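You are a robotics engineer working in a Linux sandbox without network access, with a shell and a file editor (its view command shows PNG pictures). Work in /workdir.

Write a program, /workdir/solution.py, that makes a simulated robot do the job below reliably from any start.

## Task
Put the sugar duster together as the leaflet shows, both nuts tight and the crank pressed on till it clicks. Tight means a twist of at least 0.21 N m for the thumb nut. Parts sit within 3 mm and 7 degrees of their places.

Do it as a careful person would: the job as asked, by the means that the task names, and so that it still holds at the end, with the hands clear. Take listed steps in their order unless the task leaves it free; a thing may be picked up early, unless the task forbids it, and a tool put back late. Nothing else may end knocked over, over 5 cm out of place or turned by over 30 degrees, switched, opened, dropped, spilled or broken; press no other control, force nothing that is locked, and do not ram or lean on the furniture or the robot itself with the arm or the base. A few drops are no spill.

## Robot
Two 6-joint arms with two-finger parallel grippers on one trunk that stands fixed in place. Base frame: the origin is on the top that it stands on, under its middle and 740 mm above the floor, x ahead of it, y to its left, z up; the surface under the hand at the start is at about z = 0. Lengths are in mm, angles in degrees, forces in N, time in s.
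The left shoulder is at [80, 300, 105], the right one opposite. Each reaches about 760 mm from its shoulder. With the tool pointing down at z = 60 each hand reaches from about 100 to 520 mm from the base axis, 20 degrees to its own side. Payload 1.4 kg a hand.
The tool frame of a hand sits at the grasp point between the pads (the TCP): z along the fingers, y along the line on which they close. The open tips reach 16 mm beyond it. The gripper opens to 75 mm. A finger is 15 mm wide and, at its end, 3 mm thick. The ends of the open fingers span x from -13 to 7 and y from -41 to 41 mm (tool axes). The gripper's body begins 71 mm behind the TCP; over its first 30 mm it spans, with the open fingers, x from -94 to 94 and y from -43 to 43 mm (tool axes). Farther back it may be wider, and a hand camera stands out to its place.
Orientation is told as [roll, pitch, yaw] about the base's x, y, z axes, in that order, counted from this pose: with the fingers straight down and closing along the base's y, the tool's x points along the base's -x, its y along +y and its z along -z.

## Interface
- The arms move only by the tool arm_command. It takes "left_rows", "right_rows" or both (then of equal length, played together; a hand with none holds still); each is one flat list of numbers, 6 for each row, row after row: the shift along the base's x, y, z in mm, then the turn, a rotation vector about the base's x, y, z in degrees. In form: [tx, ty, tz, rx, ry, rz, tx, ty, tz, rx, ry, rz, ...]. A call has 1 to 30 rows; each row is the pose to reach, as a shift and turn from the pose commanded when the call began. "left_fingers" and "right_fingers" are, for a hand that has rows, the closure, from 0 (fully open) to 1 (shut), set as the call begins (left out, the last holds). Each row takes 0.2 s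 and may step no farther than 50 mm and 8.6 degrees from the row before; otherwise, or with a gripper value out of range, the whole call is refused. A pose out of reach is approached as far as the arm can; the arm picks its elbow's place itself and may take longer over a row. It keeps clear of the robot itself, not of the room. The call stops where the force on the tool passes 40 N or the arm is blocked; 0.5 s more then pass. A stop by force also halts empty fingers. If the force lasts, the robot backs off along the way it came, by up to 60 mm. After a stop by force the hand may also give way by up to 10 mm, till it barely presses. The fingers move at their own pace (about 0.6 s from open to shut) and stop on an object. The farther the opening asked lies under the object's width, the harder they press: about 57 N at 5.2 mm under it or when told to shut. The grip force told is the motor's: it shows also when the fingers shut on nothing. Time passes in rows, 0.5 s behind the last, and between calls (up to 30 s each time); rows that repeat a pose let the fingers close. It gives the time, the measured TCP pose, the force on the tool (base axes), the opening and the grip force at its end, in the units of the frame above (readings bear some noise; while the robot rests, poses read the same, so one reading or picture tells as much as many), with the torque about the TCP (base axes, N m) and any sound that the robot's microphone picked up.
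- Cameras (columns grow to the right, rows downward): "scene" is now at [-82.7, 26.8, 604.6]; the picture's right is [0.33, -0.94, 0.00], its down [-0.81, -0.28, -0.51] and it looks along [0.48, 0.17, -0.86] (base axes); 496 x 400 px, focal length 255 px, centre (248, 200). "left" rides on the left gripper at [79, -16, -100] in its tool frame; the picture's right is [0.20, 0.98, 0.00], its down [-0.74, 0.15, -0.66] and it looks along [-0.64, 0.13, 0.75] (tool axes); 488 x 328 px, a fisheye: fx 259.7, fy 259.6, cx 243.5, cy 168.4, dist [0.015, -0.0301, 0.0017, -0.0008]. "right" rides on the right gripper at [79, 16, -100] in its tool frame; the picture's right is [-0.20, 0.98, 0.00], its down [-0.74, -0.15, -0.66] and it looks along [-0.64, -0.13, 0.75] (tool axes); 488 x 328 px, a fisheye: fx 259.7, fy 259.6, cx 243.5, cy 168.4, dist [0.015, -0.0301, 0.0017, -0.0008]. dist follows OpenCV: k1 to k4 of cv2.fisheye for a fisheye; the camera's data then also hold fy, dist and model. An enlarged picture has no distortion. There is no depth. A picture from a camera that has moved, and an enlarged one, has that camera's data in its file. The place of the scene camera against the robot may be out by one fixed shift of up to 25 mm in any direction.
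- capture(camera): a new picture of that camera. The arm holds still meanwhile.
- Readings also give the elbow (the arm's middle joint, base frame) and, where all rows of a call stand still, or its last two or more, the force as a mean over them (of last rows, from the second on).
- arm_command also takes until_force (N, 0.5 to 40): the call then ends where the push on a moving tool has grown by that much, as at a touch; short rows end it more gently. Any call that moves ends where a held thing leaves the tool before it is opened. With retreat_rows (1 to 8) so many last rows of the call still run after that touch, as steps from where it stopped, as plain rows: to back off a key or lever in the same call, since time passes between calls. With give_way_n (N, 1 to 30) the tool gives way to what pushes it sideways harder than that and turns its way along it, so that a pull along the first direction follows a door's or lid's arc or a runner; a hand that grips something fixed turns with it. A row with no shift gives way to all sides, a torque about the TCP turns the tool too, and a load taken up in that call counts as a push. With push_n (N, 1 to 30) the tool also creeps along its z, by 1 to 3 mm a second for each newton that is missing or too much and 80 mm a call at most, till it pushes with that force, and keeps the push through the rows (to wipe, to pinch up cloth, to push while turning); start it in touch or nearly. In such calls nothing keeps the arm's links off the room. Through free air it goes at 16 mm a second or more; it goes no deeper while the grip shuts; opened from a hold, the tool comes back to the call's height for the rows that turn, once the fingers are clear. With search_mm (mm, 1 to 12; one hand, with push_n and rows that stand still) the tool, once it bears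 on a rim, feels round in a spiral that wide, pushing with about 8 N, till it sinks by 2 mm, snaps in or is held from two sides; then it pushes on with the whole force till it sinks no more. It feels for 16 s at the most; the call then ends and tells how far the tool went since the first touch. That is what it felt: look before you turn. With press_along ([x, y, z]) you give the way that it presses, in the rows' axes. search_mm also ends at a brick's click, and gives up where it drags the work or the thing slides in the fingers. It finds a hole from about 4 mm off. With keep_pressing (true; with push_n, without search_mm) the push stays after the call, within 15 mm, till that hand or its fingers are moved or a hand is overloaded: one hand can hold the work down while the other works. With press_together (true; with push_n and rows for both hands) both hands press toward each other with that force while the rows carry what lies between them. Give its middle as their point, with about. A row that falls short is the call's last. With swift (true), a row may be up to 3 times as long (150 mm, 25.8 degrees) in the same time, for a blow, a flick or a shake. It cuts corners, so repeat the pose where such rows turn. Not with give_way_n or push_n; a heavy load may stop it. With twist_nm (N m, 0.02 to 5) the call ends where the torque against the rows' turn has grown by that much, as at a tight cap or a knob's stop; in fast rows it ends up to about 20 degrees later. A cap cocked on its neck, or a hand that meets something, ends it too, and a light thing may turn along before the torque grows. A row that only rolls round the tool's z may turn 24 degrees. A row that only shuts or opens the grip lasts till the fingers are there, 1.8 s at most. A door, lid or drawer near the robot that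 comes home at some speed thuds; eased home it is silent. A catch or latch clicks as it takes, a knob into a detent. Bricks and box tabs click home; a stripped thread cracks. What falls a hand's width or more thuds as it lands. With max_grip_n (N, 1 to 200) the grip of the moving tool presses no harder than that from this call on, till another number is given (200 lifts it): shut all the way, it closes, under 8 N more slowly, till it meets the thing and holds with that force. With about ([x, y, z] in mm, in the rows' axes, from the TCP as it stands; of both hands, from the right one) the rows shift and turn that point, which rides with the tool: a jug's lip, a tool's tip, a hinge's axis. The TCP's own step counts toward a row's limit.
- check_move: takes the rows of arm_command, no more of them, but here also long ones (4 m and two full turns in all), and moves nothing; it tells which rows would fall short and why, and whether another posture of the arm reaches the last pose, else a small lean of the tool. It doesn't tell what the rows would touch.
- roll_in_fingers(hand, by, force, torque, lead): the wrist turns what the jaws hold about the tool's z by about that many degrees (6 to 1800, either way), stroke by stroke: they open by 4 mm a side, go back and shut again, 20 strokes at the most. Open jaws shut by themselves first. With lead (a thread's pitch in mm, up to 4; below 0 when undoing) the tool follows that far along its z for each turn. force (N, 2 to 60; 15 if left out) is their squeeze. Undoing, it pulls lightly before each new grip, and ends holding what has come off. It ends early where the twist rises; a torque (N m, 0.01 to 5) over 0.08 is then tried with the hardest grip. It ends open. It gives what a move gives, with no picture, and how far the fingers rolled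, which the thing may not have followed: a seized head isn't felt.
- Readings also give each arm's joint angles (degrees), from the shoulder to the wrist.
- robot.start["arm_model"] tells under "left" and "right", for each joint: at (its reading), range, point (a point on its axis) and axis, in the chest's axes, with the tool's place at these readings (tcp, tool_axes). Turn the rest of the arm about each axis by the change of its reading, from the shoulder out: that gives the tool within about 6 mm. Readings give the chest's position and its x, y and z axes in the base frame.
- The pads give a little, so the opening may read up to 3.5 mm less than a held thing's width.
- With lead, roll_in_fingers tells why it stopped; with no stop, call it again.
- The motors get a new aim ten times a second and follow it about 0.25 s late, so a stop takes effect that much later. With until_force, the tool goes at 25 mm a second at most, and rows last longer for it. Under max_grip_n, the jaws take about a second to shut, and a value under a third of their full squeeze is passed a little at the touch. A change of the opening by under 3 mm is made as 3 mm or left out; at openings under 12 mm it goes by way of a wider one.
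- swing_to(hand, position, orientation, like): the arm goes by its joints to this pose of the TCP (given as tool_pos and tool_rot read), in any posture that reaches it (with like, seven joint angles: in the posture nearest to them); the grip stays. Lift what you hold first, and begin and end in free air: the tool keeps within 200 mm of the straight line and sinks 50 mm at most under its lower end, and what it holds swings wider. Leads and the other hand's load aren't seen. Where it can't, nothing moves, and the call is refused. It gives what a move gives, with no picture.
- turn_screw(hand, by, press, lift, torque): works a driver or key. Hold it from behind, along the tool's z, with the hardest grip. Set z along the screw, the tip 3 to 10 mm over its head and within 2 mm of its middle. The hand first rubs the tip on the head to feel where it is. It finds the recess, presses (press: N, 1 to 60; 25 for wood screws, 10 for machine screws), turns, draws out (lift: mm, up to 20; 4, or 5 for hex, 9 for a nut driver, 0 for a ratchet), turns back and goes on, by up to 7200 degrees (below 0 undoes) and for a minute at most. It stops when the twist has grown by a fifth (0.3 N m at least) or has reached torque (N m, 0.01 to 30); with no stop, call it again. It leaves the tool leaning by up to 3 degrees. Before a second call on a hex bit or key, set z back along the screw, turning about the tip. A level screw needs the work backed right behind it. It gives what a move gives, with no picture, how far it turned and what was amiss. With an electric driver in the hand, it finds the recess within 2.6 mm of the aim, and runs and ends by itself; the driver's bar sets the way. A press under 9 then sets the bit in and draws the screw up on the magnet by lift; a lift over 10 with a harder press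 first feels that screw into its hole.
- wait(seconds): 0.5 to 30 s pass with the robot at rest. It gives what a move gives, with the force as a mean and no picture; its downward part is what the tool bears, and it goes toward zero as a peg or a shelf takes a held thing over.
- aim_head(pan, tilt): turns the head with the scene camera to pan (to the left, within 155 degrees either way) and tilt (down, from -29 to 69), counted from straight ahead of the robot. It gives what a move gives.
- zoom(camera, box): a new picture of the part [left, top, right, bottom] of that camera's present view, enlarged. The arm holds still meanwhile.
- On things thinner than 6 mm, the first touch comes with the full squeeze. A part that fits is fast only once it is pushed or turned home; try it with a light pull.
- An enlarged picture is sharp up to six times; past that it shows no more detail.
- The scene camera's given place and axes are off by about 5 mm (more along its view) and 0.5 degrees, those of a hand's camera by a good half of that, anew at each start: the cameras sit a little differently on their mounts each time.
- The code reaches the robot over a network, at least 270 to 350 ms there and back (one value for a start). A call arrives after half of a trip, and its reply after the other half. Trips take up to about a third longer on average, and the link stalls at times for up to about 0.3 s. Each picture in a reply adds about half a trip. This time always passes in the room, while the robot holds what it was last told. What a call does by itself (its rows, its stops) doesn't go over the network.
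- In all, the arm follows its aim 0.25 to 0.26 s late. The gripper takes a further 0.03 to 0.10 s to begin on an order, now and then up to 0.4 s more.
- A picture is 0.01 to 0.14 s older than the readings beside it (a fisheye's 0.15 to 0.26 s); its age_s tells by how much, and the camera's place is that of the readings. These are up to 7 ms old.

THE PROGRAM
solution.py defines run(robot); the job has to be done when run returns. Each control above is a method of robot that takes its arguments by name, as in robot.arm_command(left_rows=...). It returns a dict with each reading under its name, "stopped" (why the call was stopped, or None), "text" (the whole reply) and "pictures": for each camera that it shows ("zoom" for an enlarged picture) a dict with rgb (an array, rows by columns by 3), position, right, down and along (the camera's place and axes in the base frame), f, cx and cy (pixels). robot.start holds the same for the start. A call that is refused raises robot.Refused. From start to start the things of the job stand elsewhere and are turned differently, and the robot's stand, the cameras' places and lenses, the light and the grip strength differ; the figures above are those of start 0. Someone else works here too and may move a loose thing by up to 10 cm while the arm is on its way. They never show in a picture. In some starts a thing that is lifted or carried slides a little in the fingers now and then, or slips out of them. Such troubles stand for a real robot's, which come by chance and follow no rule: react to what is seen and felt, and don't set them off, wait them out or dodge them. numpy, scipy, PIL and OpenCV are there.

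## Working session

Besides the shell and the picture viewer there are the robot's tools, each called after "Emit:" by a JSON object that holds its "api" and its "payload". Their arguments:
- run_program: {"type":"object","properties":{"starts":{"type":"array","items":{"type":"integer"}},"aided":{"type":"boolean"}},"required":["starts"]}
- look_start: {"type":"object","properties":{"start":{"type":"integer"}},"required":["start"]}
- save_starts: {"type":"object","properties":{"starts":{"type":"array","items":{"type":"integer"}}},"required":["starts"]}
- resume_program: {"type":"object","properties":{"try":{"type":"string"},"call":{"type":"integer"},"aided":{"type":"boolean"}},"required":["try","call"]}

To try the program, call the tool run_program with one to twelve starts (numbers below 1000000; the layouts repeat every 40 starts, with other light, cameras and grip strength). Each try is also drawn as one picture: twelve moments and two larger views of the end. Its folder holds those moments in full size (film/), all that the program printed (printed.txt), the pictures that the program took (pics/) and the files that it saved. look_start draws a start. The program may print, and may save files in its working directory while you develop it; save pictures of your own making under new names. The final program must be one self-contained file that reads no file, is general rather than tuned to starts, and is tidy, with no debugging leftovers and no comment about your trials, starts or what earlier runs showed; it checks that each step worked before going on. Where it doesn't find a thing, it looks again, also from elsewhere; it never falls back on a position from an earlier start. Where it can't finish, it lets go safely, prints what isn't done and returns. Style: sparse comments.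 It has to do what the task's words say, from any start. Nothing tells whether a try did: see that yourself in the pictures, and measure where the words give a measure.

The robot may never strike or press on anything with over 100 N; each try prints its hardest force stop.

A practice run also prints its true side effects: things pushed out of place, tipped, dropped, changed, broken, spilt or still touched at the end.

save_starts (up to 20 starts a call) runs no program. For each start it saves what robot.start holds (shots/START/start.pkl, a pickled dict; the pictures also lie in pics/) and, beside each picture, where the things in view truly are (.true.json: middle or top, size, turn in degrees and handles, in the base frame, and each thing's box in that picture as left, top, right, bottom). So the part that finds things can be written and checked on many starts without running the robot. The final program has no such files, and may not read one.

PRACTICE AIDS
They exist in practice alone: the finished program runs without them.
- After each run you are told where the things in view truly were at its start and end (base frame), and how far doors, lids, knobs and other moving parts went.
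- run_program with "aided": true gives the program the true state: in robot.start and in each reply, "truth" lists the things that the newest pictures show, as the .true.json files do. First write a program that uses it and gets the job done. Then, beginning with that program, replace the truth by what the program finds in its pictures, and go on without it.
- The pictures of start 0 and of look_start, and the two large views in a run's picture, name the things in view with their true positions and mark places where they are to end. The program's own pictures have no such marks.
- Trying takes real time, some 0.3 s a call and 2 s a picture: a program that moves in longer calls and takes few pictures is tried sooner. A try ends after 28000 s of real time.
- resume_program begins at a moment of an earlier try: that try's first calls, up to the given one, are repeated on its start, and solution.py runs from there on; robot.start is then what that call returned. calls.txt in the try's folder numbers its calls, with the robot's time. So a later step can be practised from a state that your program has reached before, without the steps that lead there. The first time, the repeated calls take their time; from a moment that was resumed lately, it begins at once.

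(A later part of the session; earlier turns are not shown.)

View /workdir/m1.png

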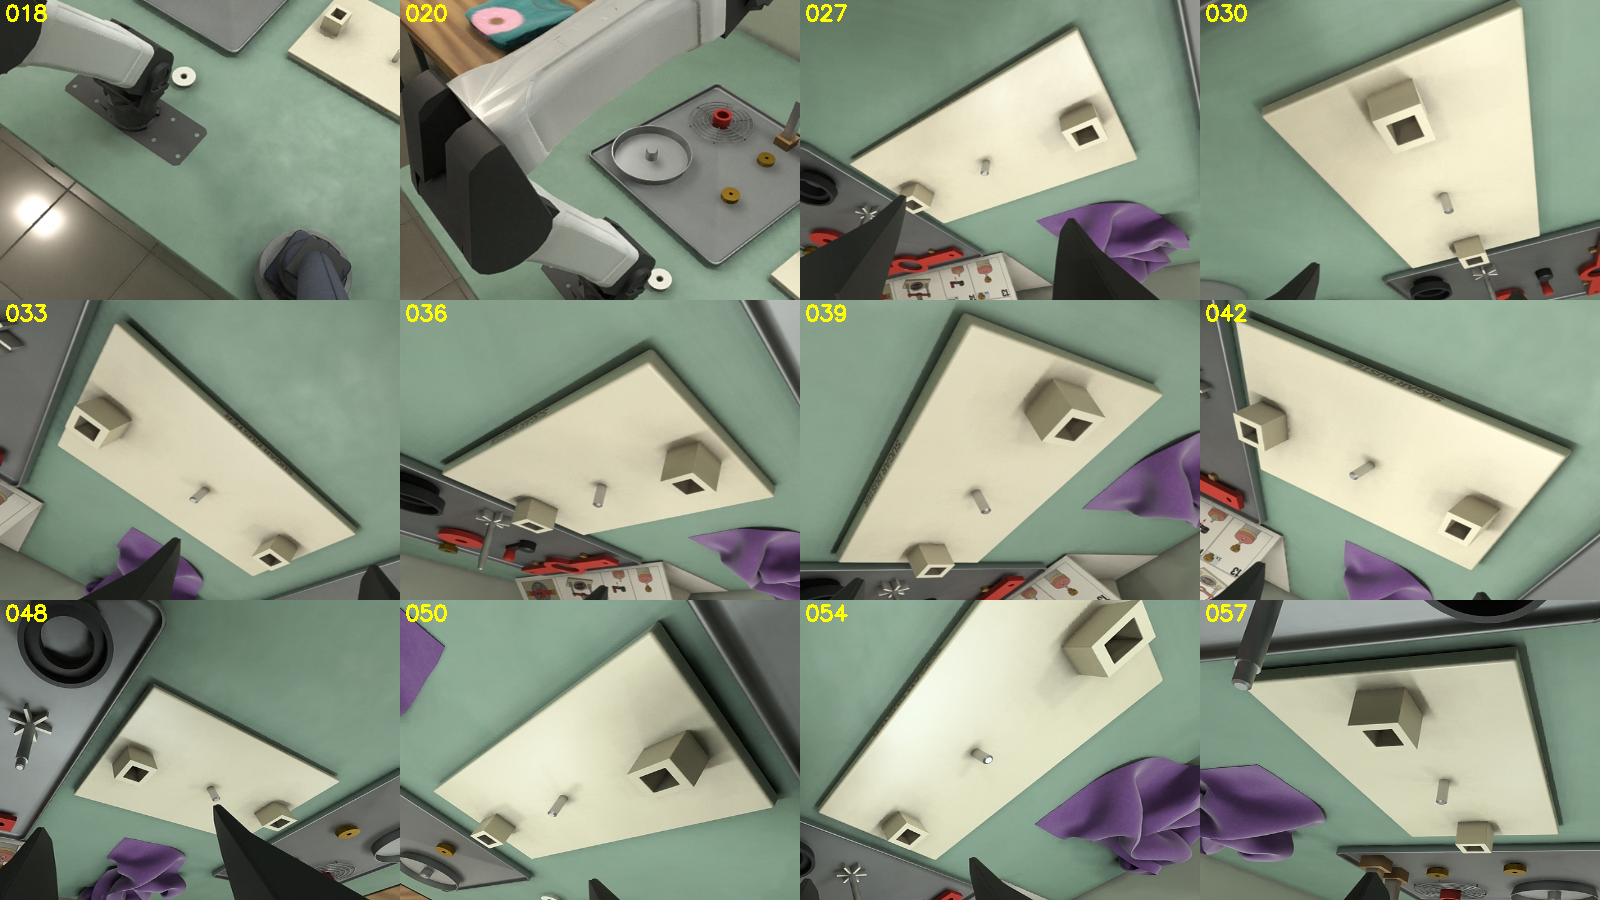

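```bash
cd /workdir; ls; wc -l src/*
```

```text
__pycache__
build.sh
dev
m1.png
m2.png
pics
runs
shots
solution.py
src
start0
    86 src/a_math.py
   126 src/b_shape.py
   164 src/c_vision.py
   187 src/d_parts.py
   245 src/e_arm.py
   108 src/e_find.py
    57 src/f_calib.py
   113 src/g_plan.py
   319 src/h_bench.py
   270 src/i_hands.py
   499 src/j_job.py
  2174 total
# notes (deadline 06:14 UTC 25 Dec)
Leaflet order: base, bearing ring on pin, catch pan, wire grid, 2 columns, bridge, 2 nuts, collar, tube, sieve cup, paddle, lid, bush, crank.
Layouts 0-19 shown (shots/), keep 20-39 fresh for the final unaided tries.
Base: plate 124.7x74.65 half, top edge z13.4 (14), sockets at +-98, outer half 13.85, inner 8.3, top 44; pin r4.
dev/v0.py = edge fitter, dev/geo.py = geometry fit. Starts of one run_program call run in parallel (2 cores).
```

```bash
cd /workdir; cat src/e_arm.py
```

```text
# ---------------------------------------------------------------- the arms

DOWN = np.diag([-1., 1, -1])
LOWEST, HIGHEST = np.array([-148, -88, 22, -88, 2, -118]), np.array([173, 118, 175, 88, 178, 118])
STIFFNESS = np.radians([80, 80, 80, 10, 10, 10])  # N m per degree
# A joint trails its aim by a lag, give or take its friction: in degrees, and in degrees per N m of its load.
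LAG, LAG_RATE = np.array([0, 0, .5, 0, 0, 0]), np.array([0, -.03, -.125, -.12, -.65, 0])
FRICTION, FRICTION_RATE = np.array([.36, .3, .3, .5, .58, .6]), np.array([0, .12, .11, .42, .85, 0])
LEAST_STEP = np.array([.18, .45, .35, .25, .2, .22])
SCATTER = np.array([.06, .1, .12, .1, .07, .07])  # of the place where a joint stops
BENDING = np.array([0, .035, .1, .26, 1.4, 0])  # degrees per N m between motor and link
# Unknown at the start: the joints' zeros, the place of the arm's root and that of its camera.
ARM_ERRORS = np.array([1.5, .8, 1, 3.5, 3, 3.5, 10, 6, 4, .5, .7, .01, 1.8, 1.8, 1.8, .25, .25, .25])
TIP = np.array([.5, 0, 16])


def tool_axes(azimuth, tilt):
    return turn(2, azimuth) @ turn(1, -tilt) @ DOWN


def finger(side, growth=0):
    rings = ((16, -5, 3), (-40, -62, 19), (-62, -97, 25))
    return np.array([(x, side * y, z + growth) for z, back, thick in rings
                     for x in (back - growth, 6.5 + growth) for y in (-growth / 2, thick + growth)])


FINGERS = {side: Shape().solid(Hull(finger(side, 1.5))) for side in (-1, 1)}


class Arm:
    """One arm. Joint angles q are as read; poses T are true ones, by way of the fitted errors."""

    def __init__(self, robot, hand):
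        self.robot, self.hand = robot, hand
        s = self.side = 1 if hand == 'left' else -1
        self.root = pose((60, 300 * s, 0))
        self.mount = pose((78.3, -16.2 * s, -99.6),
                          axes([.203 * s, .979, 0], [-.739, .153 * s, -.656], [-.643, .133 * s, .755]))
        self.lens = robot.start['pictures'][hand]
        self.errors, self.sag, self.way = np.zeros(len(ARM_ERRORS)), np.zeros(6), np.zeros(6)
        self.note(robot.start)
        self.aim, self.stop, self.adrift = self.q, '', False

    def chain(self, q):
        s = self.side
        A = turn(2, -s * q[0])
        B, C, D = (A @ turn(1, a) for a in (q[1], q[1] + q[2] - 90, q[1] + q[2] + q[3] - 180))
        E = D @ turn(0, s * (q[4] - 90))
        F = E @ turn(2, s * q[5])
        points = np.cumsum([self.root[:3, 3] + [0, 0, 105], 20 * A[:, 0], 264 * B[:, 2], C @ [245, 0, 60],
                            -74 * D[:, 2], np.zeros(3)], axis=0)
        hinges = np.array([-s * A[:, 2], A[:, 1], A[:, 1], A[:, 1], s * D[:, 0], s * E[:, 2]])
        return pose(points[5] + F @ [-44.05, 0, -166.27], F @ DOWN), points, hinges

    def solve(self, T):
        s, F = self.side, T[:3, :3] @ DOWN
        wrist = T[:3, 3] + F @ [44.05, 0, 166.27] - self.root[:3, 3] - [0, 0, 105]
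        heading = np.degrees(np.arctan2(wrist[1], wrist[0]))
        G = turn(2, -heading) @ F
        pitch, forearm = np.arctan2(G[0, 2], G[2, 2]), np.hypot(245, 60)
        x, z = np.hypot(*wrist[:2]) - 20 + 74 * np.sin(pitch), wrist[2] + 74 * np.cos(pitch)
        bend = np.arccos(np.clip((x * x + z * z - 264 ** 2 - forearm ** 2) / (2 * 264 * forearm), -1, 1))
        q2 = np.arctan2(x, z) - np.arctan2(forearm * np.sin(bend), 264 + forearm * np.cos(bend))
        q3 = bend + np.arctan2(60, 245)
        return np.degrees([np.radians(-s * heading), q2, q3, pitch + np.pi - q2 - q3,
                           np.pi / 2 - s * np.arcsin(np.clip(G[1, 2], -1, 1)), s * np.arctan2(G[1, 0], G[1, 1])])

    def torques(self, q):
        T, P, hinges = self.chain(q)
        centres = np.r_[(P[:4] + P[1:5]) / 2, [P[4], P[4] + 70 * T[:3, 2]]]
        masses = np.array([0, 1, 1, .4, .4, .7])
        levers = np.array([masses[j:] @ (centres[j:] - P[j]) for j in range(6)])
        return 9.81e-3 * (levers[:, 0] * hinges[:, 1] - levers[:, 1] * hinges[:, 0])

    def droop(self, q):
        return BENDING * self.torques(q)

    def aim_for(self, q, way=0):
        """What to command for the joints to come to rest at q, each coming that way."""
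        torques = self.torques(q)
        return q + self.sag + LAG + LAG_RATE * torques + way * (FRICTION + FRICTION_RATE * np.abs(torques))

    def tool(self, q=None, errors=None):
        q, errors = self.q if q is None else q, self.errors if errors is None else errors
        return self.root @ expm(errors[6:12]) @ inv(self.root) @ self.chain(q + errors[:6] + self.droop(q))[0]

    def camera(self, q=None, errors=None):
        return self.tool(q, errors) @ self.mount @ expm((self.errors if errors is None else errors)[12:])

    def joints(self, T, exact=True):
        q = self.solve(self.root @ inv(self.root @ expm(self.errors[6:12])) @ T) - self.errors[:6]
        return q - self.droop(q) if exact else q

    def leeway(self, q):
        """Degrees to spare before a joint ends, or the wrist comes over the first axis."""
        wrist = 20 + np.array([264, 252, 74]) @ np.sin(np.radians(np.cumsum(q[1:4]) - [0, 13.8, 0]))
        return min((q - LOWEST).min(), (HIGHEST - q).min(), (wrist - 40) / 4)

    def note(self, reply):
        R = Rotation.from_euler('xyz', reply[self.hand + '_tool_rot'], degrees=True).as_matrix() @ DOWN
        T, angles = pose(reply[self.hand + '_tool_pos'], R), np.delete(reply[self.hand + '_joint angles'], 2)
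        read, P, hinges = self.chain(angles)
        J = np.r_[np.radians(np.cross(hinges, T[:3, 3] - P)).T, hinges.T, 2.5 * np.eye(6)]
        gap = np.r_[(T - read)[:3, 3], logm(T @ inv(read))[3:], np.zeros(6)]
        self.q = angles + np.linalg.lstsq(J, gap, rcond=None)[0]
        self.opening, self.reply = reply[self.hand + '_opening'], reply
        self.force = np.array(reply[self.hand + '_wrist_force'])
        self.torque = np.array(reply[self.hand + '_wrist_torque'])

    def anchor(self):
        """Makes the robot's commanded pose the aim again, which a stop leaves a little off."""
        T = self.chain(self.aim)[0]
        angles = Rotation.from_matrix(T[:3, :3] @ DOWN).as_euler('xyz', degrees=True)
        with suppress(self.robot.Refused):
            self.note(self.robot.swing_to(hand=self.hand, position=T[:3, 3].tolist(), orientation=angles.tolist(),
                                          like=np.insert(self.aim, 2, 0).tolist()))
            self.sag, self.adrift = np.zeros(6), False
        log('anchor', self.adrift, self.aim - self.q, self.reply['time_s'])

    def send(self, aims, opening=None, **options):
        """Commands the joint angles one row each, with more rows where a step is too long."""
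        path = [self.aim]
        for q in aims:
            step = logm(inv(self.chain(path[-1])[0]) @ self.chain(q)[0])
            n = 1 + int(max(norm(step[:3]) / 44, norm(step[3:]) / 7.6))
            path += list(np.linspace(path[-1], q, n + 1)[1:])
        if opening is not None:
            options[self.hand + '_fingers'] = float(np.clip(1 - opening / 75, 0, 1))
        for i in range(1, len(path), 30):
            start, rows = self.chain(self.aim)[0], []
            for q in path[i:i + 30]:
                T = self.chain(q)[0]
                rows += [*(T - start)[:3, 3].tolist(), *logm(T @ inv(start))[3:].tolist()]
            try:
                self.note(self.robot.arm_command(**{self.hand + '_rows': rows}, **options))
            except self.robot.Refused as refusal:
                raise Trouble(f'a move was refused: {refusal}')
            self.stop = self.reply['stopped'] or 'out of reach' * ('out of reach' in self.reply['text'])
            self.aim = self.q if self.stop else q
            if self.stop:
                self.adrift = True
                raise Trouble(f'the {self.hand} arm stopped: {self.stop}')

    def follow(self, path, hold=1, learn=True, **options):
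        """Moves through the joint angles, leading each joint by its friction lag."""
        aims, last, moved = [], self.q, np.zeros(6)
        for q in path:
            moved = np.where((q - last) * moved < 0, 0, moved) + q - last
            self.way, last = np.where(np.abs(moved) > .15, np.sign(moved), self.way), q
            aims.append(np.clip(self.aim_for(q, self.way), LOWEST + 2, HIGHEST - 2))
        self.send(aims + aims[-1:] * hold, **options)
        if learn:
            self.sag += np.where(np.abs(moved) > 1, .3 * np.clip(last - self.q, -.5, .5) - .2 * self.sag, 0)

    def slide(self, T, pace=8, **options):
        """Moves the tool in a straight line, by the pace in each row."""
        start = self.tool()
        step = logm(inv(start) @ T)
        n = 1 + int(max(norm(step[:3]), 5 * norm(step[3:])) / pace)
        self.follow([self.joints(start @ expm(step * (i + 1) / n)) for i in range(n)], **options)

    def rates(self, point):
        """How far a point that rides with the tool moves and turns for a degree of each joint."""
        _, P, hinges = self.chain(self.q + self.errors[:6])
        return np.r_[np.radians(np.cross(hinges, point - self.errors[6:9] - P)).T, hinges.T]

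    def miss(self, G, goal):
        T = self.tool() @ G
        return np.r_[(goal - T)[:3, 3], logm(goal @ inv(T))[3:]]

    def jog(self, step):
        way = np.sign(step)
        self.send([self.aim_for(self.q + share * step, way) for share in (.5, 1, 1)])
        self.way = np.where(way, way, self.way)

    def nudge(self, G, goal, weights):
        """One step of the tool's frame G toward the goal, by those joints that can make it cleanly."""
        J, miss = weights @ self.rates(goal[:3, 3]), weights @ self.miss(G, goal)
        least, step, q = miss @ miss, np.zeros(6), self.q
        for used in itertools.product((0, 1), repeat=6):
            trial = np.linalg.lstsq(J * used, miss, rcond=None)[0] * used
            trial = np.sign(trial) * np.maximum(np.abs(trial), LEAST_STEP)
            scatter = SCATTER * used * np.where(trial * self.way < 0, 1.2, 1) * norm(J, axis=0)
            cost = np.sum((miss - J @ trial) ** 2) + scatter @ scatter + .03 * sum(used)
            if cost < least:
                least, step = cost, trial
        if step.any():
            self.jog(step)
            log('     nudge', step, 'got', self.q - q, 'miss', self.miss(G, goal))
            self.sag += (step != 0) * .35 * np.clip(q + step - self.q, -.4, .4)
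        return step.any()

    def approach(self, G, goal, weights, tries=3):
        for _ in range(tries):
            if not self.nudge(G, goal, np.diag(weights)):
                break

    def line_up(self, G, goal, weights, height=5):
        """Hovers at about that height, just where the shoulder alone would lower the frame G to the goal."""
        arc = self.rates(goal[:3, 3])[:, 1]
        arc /= arc[2]
        over = pose(goal[:3, 3] + height * arc[:3], expm(height * arc)[:3, :3] @ goal[:3, :3])
        off_arc = np.eye(6) - np.outer(arc * [1, 1, 0, 1, 1, 1], np.eye(6)[2])
        for _ in range(14):
            if not self.nudge(G, over, np.diag(weights) @ off_arc):
                break
        log('  over gate', off_arc @ self.miss(G, over), _)

    def dip(self, G, goal):
        """Goes down to the goal's height by the shoulder alone, so that only the depth is in doubt."""
        self.jog(np.eye(6)[1] * max(self.miss(G, goal)[2] / self.rates(goal[:3, 3])[2, 1], LEAST_STEP[1]))

    def lead(self, point, force, way=(0, 0, -1)):
        """The joints' lead that makes the point press that way with the force."""
        return force * np.degrees(way @ self.rates(point)[:3]) / 1000 / STIFFNESS

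    def shake(self, aim, size):
        """Goes to the aim, with the wrist circling round it less and less, which takes the friction out."""
        t = np.arange(12) * np.pi / 2.5
        swings = np.c_[np.zeros((len(t), 3)), np.cos(t), 1.2 * np.sin(t), 2 * np.cos(t + .8)] * np.linspace(1, .4, len(t))[:, None]
        self.send([*(aim + size * swings), aim] if size else [aim] * 3)

    def grip(self, opening, **options):
        self.send([self.aim] * 2, opening=opening, **options)

    def relax(self, opening):
        self.send([self.aim_for(self.q)] * 2, opening=opening, max_grip_n=200)

    def fingers(self):
        T = self.tool()
        return [(shape, T @ pose((0, side * self.opening / 2, 0))) for side, shape in FINGERS.items()]

    def look(self, points, border=.06):
        """An enlarged picture that takes in the points."""
        T, lens = self.camera(), self.lens
        C = apply(inv(T), points)
        u = np.clip(C[:, :2] / np.maximum(C[:, 2:], 1), [-1.2, -1.15], [1.2, 1.15])
        middle, half = (u.min(0) + u.max(0)) / 2, np.ptp(u, axis=0).max() / 2 + border
        ends = middle + [[-half, 0], [half, 0]]
        ends *= (np.arctan(norm(ends, axis=1)) / norm(ends, axis=1))[:, None]
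        (left, a), (right, b) = np.clip(ends * lens['f'] + [lens['cx'], lens['cy']], 0, [488, 326])
        box = [int(min(left, 448)), int((a + b) / 2), int(max(right, 40)), int((a + b) / 2) + 2]
        return View(self.robot.zoom(camera=self.hand, box=box)['pictures']['zoom'], T)
```

```bash
cd /workdir; cat src/j_job.py
```

```text
# ---------------------------------------------------------------- the job

@dataclass
class Step:
    """A part's seat in the base's frame, and its gates: heights over the seat at which it has to meet another part."""
    kind: Kind
    x: float
    z: float
    gates: dict

    def clear(self):
        return max(self.gates) + 14


STEPS = [Step(RING, 0, 14, {24: BASE}), Step(PAN, 0, 23, {15: BASE}), Step(GRID, 0, 27, {20: PAN}),
         Step(COLUMN, -SPAN, 14, {30: BASE}), Step(COLUMN, SPAN, 14, {30: BASE}), Step(BRIDGE, 0, 119, {19: COLUMN}),
         Step(NUT, -SPAN, 129, {9: COLUMN}), Step(NUT, SPAN, 129, {9: COLUMN}),
         Step(COLLAR, 0, 113, {16: BRIDGE}), Step(TUBE, 0, 132, {11: COLLAR}), Step(CUP, 0, 138, {46: TUBE}),
         Step(PADDLE, 0, 142, {51: CUP}), Step(LID, 0, 187, {44: CUP, 6: CUP}),
         Step(BUSH, 0, 193, {38: PADDLE, 10: LID}), Step(CRANK, 0, 220, {11: BUSH})]
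SEAT_HEIGHTS = {step.kind: step.z for step in STEPS}
SHAKES = ((1.2, 1.4), (1.8, 2), (2.8, 2.6))  # force and size
FEELERS = [(0, 0, 0)] * 2 + [(1.3, 0, .5), (-1.1, .8, -.5), (.4, -1.2, -.5), (.4, 1.2, .5), (-1.1, -.8, .5), (0, 0, -.8)]
FIRST_TURN, CATCH = 60, 6  # a nut is started with this turn, this high over its seat
TIGHT, WRIST_FRICTION = .33, .09  # N m
WARY = 6  # small steps without resistance before a nut is run on freely
NUT_GRIP = Grip((0, 0, 4.5), 28)
DRAW = 46


class Job(Hands):
    def __init__(self, robot):
        super().__init__(robot)
        self.done, self.placing, self.clicked = 0, None, False

    def see_base(self, arm, view):
        """Corrects the assembly's pose by the base's own edges, since the parts on it have some play."""
        level = upright(*self.base.T[:3, 3], yaw_of(self.base.T))
        match = Fit(view, [(BASE.shape, pose())], level, spread(2, 2, 1, .25, .25, .5), self.covers(arm, [self.base])).best()
        log('  base %.2f/%d' % (match.share, match.count), logm(inv(level) @ match.T))
        if match.share > .55 and match.count > 50:
            self.move_assembly(match.T)

    def see_assembly(self, arm, doubt):
        """Corrects the assembly's pose to what the hand camera sees from here."""
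        view = arm.look(np.vstack([apply(self.base.T, corners(125, 75, 14)), self.built[-1].box()]), .05)
        level = upright(*self.base.T[:2, 3], 0, yaw_of(self.base.T))
        cov = spread(doubt, doubt, 1.2, .25, .25, .4 * doubt)
        match = Fit(view, self.assembly(), level, cov, self.covers(arm, self.built)).best()
        log('  assembly %.2f/%d' % (match.share, match.count), logm(inv(level) @ match.T))
        if match.share < .45:
            raise Trouble('the base is not where it was seen')
        self.move_assembly(match.T)
        self.see_base(arm, view)

    def see_part(self, arm, view, thing, doubt):
        """Corrects the pose of a part on the assembly, if it is there."""
        cov = spread(doubt, doubt, .2 + .3 * doubt, .3 * doubt, .3 * doubt, thing.kind.yaw_doubt(.3 * doubt))
        match = Fit(view, [(thing.kind.shape, pose())], thing.T, cov, self.covers(arm, [thing])).best()
        log('  %s %.2f/%d' % (thing.kind.name, match.share, match.count), logm(inv(thing.T) @ match.T))
        if match.found():
            thing.T = match.T
        return match

    def covered_socket(self):
        """The place along the base of a socket that has something lying on it."""
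        view, match = self.head_on_base()
        plate = np.median(view.tints(apply(match.T, np.vstack([square(h, 14) for h in (30, 60)]))), axis=0)
        for x in -SPAN, SPAN:
            rim = np.vstack([square(h, 44) for h in (10, 11, 12)]) + [x, 0, 0]
            share = np.mean(norm(view.tints(apply(match.T, rim)) - plate, axis=1) > .25)
            log('  socket', x, 'covered %.3f' % share, '%.2f/%d' % (match.share, match.count))
            if match.share > .6 and share > .025:
                return x

    def draw_base(self, x):
        """Takes the base by the socket at x and draws it that way, as straight as there is room for."""
        others, rim = [t for t in self.things() if t is not self.base], square(1, 6) * [125, 75, 1]
        ways = {angle: self.base.T[:3, :3] @ turn(2, angle)[:, 0] * np.sign(x) for angle in (0, 20, -20, 40, -40)}
        room = {angle: min(t.distance(apply(self.base.T, rim) + DRAW * way).min() for t in others)
                for angle, way in ways.items()}
        way = ways[max(ways, key=lambda angle: min(room[angle], 8) - abs(angle) / 20)]
        options = []
        for arm, azimuth, tilt in itertools.product(self.arms, range(0, 360, 90), TILTS):
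            G = Grip((x, 0, 28), 28).tool(azimuth, tilt)
            stance = [pose(shift) @ self.base.T @ G for shift in (0 * way, (0, 0, 42), DRAW * way)]
            options.append((stance_costs(arm, [stance], (28, 48), others)[0] + .12 * abs(tilt - 15), arm, G))
        cost, arm, G = min(options, key=lambda option: option[0])
        log('draw', arm.hand, cost, room, way)
        if np.isinf(cost):
            return
        self.travel(arm, arm.joints(raised(self.base.T, 42) @ G), opening=48)
        self.see_assembly(arm, 3)
        arm.slide(raised(self.base.T, 5) @ G, 5)
        arm.approach(inv(G), self.base.T, [.3, .3, .3, .4, .4, .5], 2)
        arm.grip(0, max_grip_n=200)
        start, drawn, force = arm.tool(), 0, 3
        while 22 < arm.opening < 29 and drawn < DRAW - 3 and force < 16:
            T = pose(way * min(drawn + 8, DRAW)) @ start
            arm.send([arm.aim_for(arm.joints(T)) + arm.lead(T[:3, 3], force, way)] * 3)
            before, drawn = drawn, way @ (arm.tool() @ pose(TIP) - start @ pose(TIP))[:3, 3]
            force += drawn < before + 3
            log('  drawn %.1f' % drawn, force, logm(inv(T) @ arm.tool()), arm.force, arm.opening)
        arm.relax(48)
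        self.move_assembly(pose(way * drawn) @ self.base.T)
        arm.slide(raised(arm.tool(), 40), 5)
        self.see_assembly(arm, 6)

    def uncover(self):
        """Draws the base out from under what lies on one of its sockets."""
        for _ in range(2):
            x = self.covered_socket()
            if not x:
                return
            self.draw_base(-x)

    def bearers(self, step, gate):
        things = [t for t in self.built if t.kind is step.gates[gate]]
        if step.kind is NUT:
            return [min(things, key=lambda t: norm(t.T[:3, 3] - apply(self.base.T, [step.x, 0, 0])))]
        return [t for t in things if t is not self.base]

    def seat(self, step, gate=None):
        """Where the part is to end, going by the parts that it meets at the gate."""
        seat, bearers = self.base.T @ pose((step.x, 0, step.z)), self.bearers(step, gate or min(step.gates))
        if bearers:
            tops = np.array([apply(inv(seat) @ t.T, [0, 0, t.kind.height]) for t in bearers])
            yaw = wrap(np.degrees(np.arctan2(*(tops[1] - tops[0])[1::-1])), 180) if len(tops) == 2 else 0
            seat = seat @ upright(*tops.mean(0)[:2], 0, yaw)
        return seat

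    def sight_seat(self, step, gate, wide):
        load, arm = self.load, self.load.plan.arm
        load.thing.T = arm.tool() @ load.T
        if wide:
            self.see_assembly(arm, 3)
        mouth = Thing(step.kind, raised(self.seat(step, gate), gate - 15))
        view = arm.look(np.r_[load.thing.box(3), mouth.box(3 + 8 * (step.kind is COLUMN))], .03)
        self.see_load(1, view)
        if step.kind is COLUMN:
            self.see_base(arm, view)
        for thing in self.bearers(step, gate):
            if not self.see_part(arm, view, thing, 1).found():
                match = self.see_part(arm, view, thing, 2.5)
                if match.share < .35 and match.count > 100:
                    raise Trouble(f'the {thing.kind.name} is not where it was put')

    def height(self, goal):
        return -self.load.plan.arm.miss(self.load.T, goal)[2]

    def push(self, goal, force, shake=0):
        """Bears down on the load where it is."""
        arm = self.load.plan.arm
        way = np.sign(arm.rates(goal[:3, 3])[2]) * [0, -1, -1, 0, 0, 0]
        aim = arm.aim_for(arm.joints(raised(goal, self.height(goal)) @ inv(self.load.T)), way)
        arm.shake(aim + arm.lead(goal[:3, 3], force), shake)

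    def sink(self, goal, aim, enough):
        """Lowers the load along the goal's axis toward the aim, shaking it where it sticks. Tells if it gets low enough."""
        arm, lowest, stalls = self.load.plan.arm, self.height(goal), 0
        while True:
            start = self.height(goal)
            stage = aim if start - aim < 11 else start - 8
            arm.slide(raised(goal, stage) @ inv(self.load.T), 3, learn=False)
            reached = self.height(goal)
            log('  sink to', enough, 'at %.2f' % reached, arm.miss(self.load.T, goal), arm.force)
            if stage == aim and reached < enough:
                return True
            if reached < lowest - 3:
                lowest, stalls = reached, 0
            if stage == aim or reached > start - 3:
                if stalls == len(SHAKES):
                    return False
                self.push(goal, *SHAKES[stalls])
                log('  pushed', SHAKES[stalls], arm.miss(self.load.T, goal), arm.force)
                stalls += 1

    def bed(self, goal):
        """Sinks the load onto its seat, and looks whether it has got there and not just slid in the fingers."""
        for _ in range(2):
            if not self.sink(goal, -4, 2.5):
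                break
            with suppress(Trouble):
                self.see_load()
            if self.height(goal) < 3.5:
                return True
        return False

    def cross(self, goal, gate, next_gate):
        """One try at the gate, and on down to just over the next one or to the seat."""
        load, arm, kind = self.load, self.load.plan.arm, self.load.thing.kind
        inside, yaw = gate - (1.8 if kind is NUT else 3.5), 1.7 if kind is BRIDGE else .5 if kind.symmetry else .1
        arm.line_up(load.T, raised(goal, gate - .7), [1, 1, .25, .4, .4, yaw])
        arm.dip(load.T, raised(goal, gate - 5))
        log('  dip', arm.miss(load.T, raised(goal, gate)), arm.force)
        if self.height(goal) > inside and not self.sink(goal, gate - 6, inside):
            return False
        if next_gate:
            return self.sink(goal, next_gate + 9, next_gate + 14)
        return kind in (NUT, CRANK) or self.bed(goal)

    def enter(self, step):
        """Brings the load over its seat and through the gates, feeling a little to the sides where it fails."""
        load, arm, gates = self.load, self.load.plan.arm, list(step.gates)
        yaw = yaw_of(inv(self.seat(step)) @ load.plan.seat)
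        self.travel(arm, arm.joints(raised(load.plan.seat, step.clear() + 2) @ inv(load.T)))
        self.sight_seat(step, gates[0], True)
        for gate, next_gate in itertools.zip_longest(gates, gates[1:]):
            for attempt, (x, y, twist) in enumerate(FEELERS):
                arm.slide(raised(spun(self.seat(step, gate), yaw), gate + 11) @ inv(load.T), 4)
                self.sight_seat(step, gate, attempt > 0 and step.kind in (RING, PAN))
                goal = self.seat(step, gate) @ upright(x, y, 0, yaw + twist)
                if self.cross(goal, gate, next_gate):
                    break
                arm.slide(raised(goal, max(self.height(goal), gate - 4) + 10) @ inv(load.T), 3, learn=False)
            else:
                raise Trouble(f'the {step.kind.name} does not go in')
        return goal

    def arc(self, arm, nut, G):
        """The widest range of turns round the nut that the hand can make."""
        angles, others = np.arange(-180, 360, 6), [t for t in self.things() if t is not nut]
        joints = [[arm.joints(raised(spun(nut.T, a), h) @ G, exact=False) for h in (-7, 22)] for a in angles]
        free = np.array([all(arm.leeway(q) > 7 and own_gap(arm, q, 42) > 12 for q in qs) for qs in joints])
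        if free.any():
            free[free] = clearances([hand_balls(arm, spun(nut.T, a) @ G, 40) for a in angles[free]], others).min(1) > 8
        runs = [list(run) for ok, run in itertools.groupby(range(len(angles)), free.__getitem__) if ok]
        return angles[max(runs, key=len, default=[0])]

    def stroke(self, arm, T, G, start, end, force=0, pace=7, **options):
        n = 1 + int(abs(end - start) / pace)
        path = [arm.joints(spun(T, a) @ G) + arm.lead(T[:3, 3], force) for a in np.linspace(start, end, n + 1)[1:]]
        arm.follow(path, learn=False, **options)

    def drive(self, arm, T, G, angle, last, wary):
        """One stroke with the nut in the fingers, in small steps while wary. Gives the last twist and wariness."""
        twist = 0
        while angle > last and twist < TIGHT:
            if wary:
                self.stroke(arm, T, G, angle, angle - 3, hold=2)
                angle, twist = angle - 3, arm.torque[2] - WRIST_FRICTION
                wary = WARY if twist > .1 else wary - 1
                log('  a %.0f' % angle, arm.miss(inv(G), spun(T, angle)), arm.torque, arm.opening, arm.reply['time_s'])
                continue
            try:
                self.stroke(arm, T, G, angle, last, twist_nm=.12)
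                angle = last
            except Trouble:
                if 'torque' not in arm.stop:
                    raise
                reached = last + (yaw_of(inv(spun(T, last - 20)) @ arm.tool() @ inv(G)) % 360 - 20)
                angle, wary = min(angle, reached), WARY
        return twist, wary

    def tighten(self, nut):
        """Runs the nut down, stroke by stroke, till the twist has risen far enough."""
        options = [(arm, NUT_GRIP.tool(0, tilt)) for arm in self.arms for tilt in TILTS]
        arcs = [self.arc(arm, nut, G) for arm, G in options]
        best = np.argmax([len(arc) - 4 * parked(arm) for arc, (arm, _) in zip(arcs, options)])
        (arm, G), first, last = options[best], arcs[best][-1], arcs[best][0]
        log('tighten', arm.hand, lean_of(G @ pose(R=DOWN)), first, last)
        if first - last < 30:
            raise Trouble('no hand can turn the nut')
        yaw, wary = yaw_of(nut.T), 0
        self.travel(arm, arm.joints(raised(spun(nut.T, first), 22) @ G), opening=42)
        for count in range(3600 // (first - last)):
            if count % 5 == 0:
                if not self.spot(arm, arm.look(nut.box(8)), nut, 2.5):
                    raise Trouble('the nut is not where it was seen')
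                nut.T = upright(*nut.T[:3, 3], yaw)
                arm.slide(spun(nut.T, first) @ G, 4, learn=count == 0)
            arm.grip(0, max_grip_n=200)
            if not 22 < arm.opening < 29:
                raise Trouble('the nut was not caught')
            twist, wary = self.drive(arm, nut.T, G, first, last, wary)
            log('  stroke', count, arm.miss(inv(G), spun(nut.T, last)), arm.torque, arm.opening, arm.reply['time_s'])
            arm.relax(40)
            if twist >= TIGHT:
                return arm.slide(raised(arm.tool(), 22), 5, learn=False)
            nut.T = raised(nut.T, (last - first) / 360 * (not wary))
            self.stroke(arm, nut.T, G, last, first)
        raise Trouble('the nut does not get tight')

    def press(self, goal):
        """Presses the crank on, harder and harder, till it clicks."""
        load, arm = self.load, self.load.plan.arm
        for force in range(8, 34, 3):
            self.push(goal, force)
            log('  press', force, arm.miss(load.T, goal), arm.force, arm.opening)
            self.clicked = 'snap' in arm.reply['text'] or 'click' in arm.reply['text']
            if self.clicked:
                break
        arm.send([arm.aim_for(arm.q)] * 3)

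    def hopper_errors(self, lid, crank):
        """How far the lid is off the base's axis and the crank off its line, as both hands see it from above."""
        offsets = []
        for arm in self.arms:
            if self.stand_over(arm, apply(self.base.T, [0, 0, 90])):
                self.see_assembly(arm, 2)
                for thing in lid, crank:
                    T = inv(self.base.T) @ thing.T
                    thing.T = self.base.T @ upright(*T[:2, 3], SEAT_HEIGHTS[thing.kind], yaw_of(T))
                self.see_part(arm, arm.look(crank.box(5)), crank, 3)
                if self.see_part(arm, arm.look(lid.box(12)), lid, 2).found():
                    offsets.append(apply(inv(self.base.T) @ lid.T, [0, 0, 16]) * [1, 1, 0])
        log('  OFFSETS', *offsets, wrap(yaw_of(inv(self.base.T) @ crank.T), 180))
        if not offsets:
            raise Trouble('the lid is not where it was seen')
        return np.mean(offsets, axis=0), wrap(yaw_of(inv(self.base.T) @ crank.T), 180)

    def shift_hopper(self, lid, crank, plan, shift, twist):
        """Takes the crank's hub, turns it by the twist and pushes it sideways till the lid has made the shift."""
        arm, push = plan.arm, np.zeros(3)
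        self.hover(crank, plan)
        self.close_in(crank, plan)
        if not self.see_part(arm, arm.look(lid.box(8)), lid, 2).found():
            raise Trouble('the lid is not where it was seen')
        goal, hub = lid.T[:3, 3] + shift, arm.tool() @ inv(plan.tool)
        hub = upright(*crank.T[:2, 3], hub[2, 3] + 1, yaw_of(hub) + twist)
        arm.grip(0, max_grip_n=200)
        self.stroke(arm, hub, plan.tool, -twist, 0, pace=3)
        aim, crank.T = arm.aim_for(arm.joints(pose(shift) @ hub @ plan.tool)), spun(crank.T, twist)
        for _ in range(12):
            if not self.see_part(arm, arm.look(lid.box(8)), lid, 1.5).found():
                break
            miss = (goal - lid.T[:3, 3]) * [1, 1, 0]
            log('  centre', miss, push, arm.miss(inv(plan.tool), pose(shift) @ hub))
            if norm(miss) < .6 or norm(push) > 4:
                break
            push += .3 * miss / max(1, norm(miss) / 2)
            arm.shake(aim + arm.lead(hub[:3, 3], 1, push), 1)
        self.let_go(crank, plan)

    def centre_hopper(self):
        """Takes up the play of the stacked parts, so that they stand over the middle of the base."""
        lid, crank = (next(t for t in self.built if t.kind is kind) for kind in (LID, CRANK))
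        offset, twist = self.hopper_errors(lid, crank)
        for rounds in range(4):
            if norm(offset) < 1.4 + .2 * rounds and abs(twist) < 4:
                return
            crank.T = self.base.T @ upright(*offset[:2], SEAT_HEIGHTS[CRANK], yaw_of(inv(self.base.T) @ crank.T))
            for turn_by in np.clip(-twist, -25, 25), 0:
                plan = self.plan(crank, Target([crank.T], [pose(), upright(0, 0, 0, turn_by)]), self.arms)
                if plan:
                    self.shift_hopper(lid, crank, plan, -self.base.T[:3, :3] @ offset, turn_by)
                    offset, twist = self.hopper_errors(lid, crank)
                    break
        if norm(offset) > 2.5:
            raise Trouble('the hopper does not stand over the middle of the base')

    def target(self, step):
        seats = [spun(self.seat(step), a) for a in (turns(step.kind) if step.kind is not CRANK else (0, 180))]
        passes = [pose(), pose((0, 0, step.clear()))]
        return Target(seats, passes + [upright(0, 0, CATCH, -FIRST_TURN - 5)] * (step.kind is NUT))

    def see_stuck(self, arm, thing, step):
        """Looks for a part that may stand askew somewhere on its way into the seat."""
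        top = max(step.gates)
        view = arm.look(np.r_[thing.box(12), thing.box(12) + [0, 0, top]])
        cov = spread(5, 5, top / 2.5, 7, 7, thing.kind.yaw_doubt(3))
        match = Fit(view, [(thing.kind.shape, pose())], raised(thing.T, top / 2), cov, self.covers(arm, [thing])).best(.7, 8)
        log('  stuck %.2f/%d' % (match.share, match.count), logm(inv(thing.T) @ match.T))
        if match.found(.6):
            thing.T = match.T
        return match.found(.6)

    def sits(self, thing, step, height, slack):
        """Looks whether the part sits at its place, a second time from above if it does not seem to."""
        seat, busy = pose((step.x, 0, step.z + height)), [arm for arm in self.arms if not parked(arm)]
        for i, arm in enumerate(busy + self.nearest_first(thing.T[:3, 3])[:1]):
            if i < len(busy) or self.stand_over(arm, thing.T[:3, 3] * [1, 1, .6]):
                self.see_assembly(arm, 2)
                found = self.see_part(arm, arm.look(thing.box(8)), thing, 3).found() or self.see_stuck(arm, thing, step)
                off = inv(self.base.T @ seat) @ thing.T
                log('  PLACED', logm(off))
                if found and off[2, 3] < slack and norm(off[:2, 3]) < 7 and lean_of(off) < 3:
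                    thing.T = self.base.T @ seat @ upright(*off[:2, 3], 0, yaw_of(off))
                    return True
        return False

    def place(self, step):
        kind, seat, rest = step.kind, self.seat(step), CATCH * (step.kind is NUT)
        if self.built[-1] is self.placing:
            return
        thing = min((t for t in self.loose if t.kind is kind), key=lambda t: norm((t.T - seat)[:3, 3]), default=None)
        if not thing:
            self.placing = Thing(kind, raised(seat, rest))
            if not self.sits(self.placing, step, rest, 2):
                raise Trouble(f'the {kind.name} was not found')
            return self.built.append(self.placing)
        self.fetch(thing, self.target(step))
        load, goal = self.load, self.enter(step)
        if kind is NUT:
            self.stroke(load.plan.arm, raised(goal, rest), inv(load.T), 0, -FIRST_TURN, force=3)
        if kind is CRANK:
            self.press(goal)
        thing.T, self.load, self.placing = raised(goal, rest), None, thing
        self.built.append(thing)
        self.let_go(thing, load.plan)

    def fit(self, step):
        """Puts a part in its place, anew if it does not sit there."""
        nut = step.kind is NUT
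        for _ in range(3):
            self.placing = None
            self.attempt(self.place, step)
            if self.attempt(self.sits, self.placing, step, CATCH * nut, 4 if nut else 2) or self.clicked:
                break
            log('TROUBLE', 'does not sit', step.kind.name)
            self.loose.append(self.built.pop())
        else:
            raise Trouble(f'the {step.kind.name} does not sit in its place')
        if nut:
            self.attempt(self.tighten, self.placing)
            if not self.attempt(self.sits, self.placing, step, 0, 2.5):
                raise Trouble('the thumb nut is tight before it is down')

    def back_off(self, arm):
        """Lifts the hand straight out of where it is, as far as the arm reaches."""
        T = arm.tool()
        heights = [h for h in range(10, 70, 10) if arm.leeway(arm.joints(raised(T, h))) > 3]
        if heights and not parked(arm):
            arm.slide(raised(T, heights[-1]), 5, learn=False)

    def free_hands(self):
        if self.load and not self.load.held():
            self.last.T, self.load = self.load.plan.arm.tool() @ self.load.T, None
        for arm in self.arms:
            if not self.load and arm.reply[arm.hand + '_grasp_force'] > 3:
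                arm.relax(min(arm.opening + 9, 75))
            self.back_off(arm)
        if self.load:
            with suppress(Trouble):
                self.see_load(2)
            self.set_aside()

    def recover(self):
        """Empties and clears the hands, and brings what is known of the table up to date."""
        self.tries += 1
        if self.trying is not None:
            self.failed.append(self.trying)
        self.trying = None
        self.free_hands()
        self.follow_base()
        top, step = self.built[-1], STEPS[len(self.built) - 2]
        if top.kind not in (BASE, NUT) and top is not self.placing and not self.sits(top, step, 0, 3):
            self.loose.append(self.built.pop())
            raise Setback
        if self.missing():
            self.look_again((self.last or self.base).T[:3, 3])

    def attempt(self, action, *arguments):
        for tries in itertools.count():
            try:
                if tries:
                    self.recover()
                return action(*arguments)
            except (Trouble, self.robot.Refused) as trouble:
                log('TROUBLE', trouble, max(a.reply['time_s'] for a in self.arms))
                if tries == 5:
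                    raise
                print(f'Trying again, as {trouble}.')

    def assemble(self):
        if len(self.built) == 1:
            self.attempt(self.uncover)
            log('DONE', 'uncover')
        for _ in range(len(STEPS) + 8):
            self.done = len(self.built) - 1
            if self.done == len(STEPS):
                return self.attempt(self.centre_hopper)
            with suppress(Setback):
                self.fit(STEPS[self.done])
                log('DONE', STEPS[self.done].kind.name)
            self.trying, self.failed = None, []
        raise Trouble('parts keep coming out of their places')

    def leave(self):
        """Puts down what is held and takes the hands clear."""
        for _ in range(3):
            try:
                if self.load or self.done < len(STEPS):
                    self.free_hands()
                return self.park_idle()
            except (Trouble, self.robot.Refused) as trouble:
                print(f'While clearing the hands: {trouble}.')


def run(robot):
    job = Job(robot)
    try:
        job.survey()
        job.assemble()
        print('The sugar duster is put together.')
    except (Trouble, robot.Refused) as trouble:
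        undone = [step.kind.name for step in STEPS[job.done:]] or ['centring the hopper']
        print(f'Stopped, as {trouble}. Not done: {", ".join(undone)}.')
    job.leave()
```

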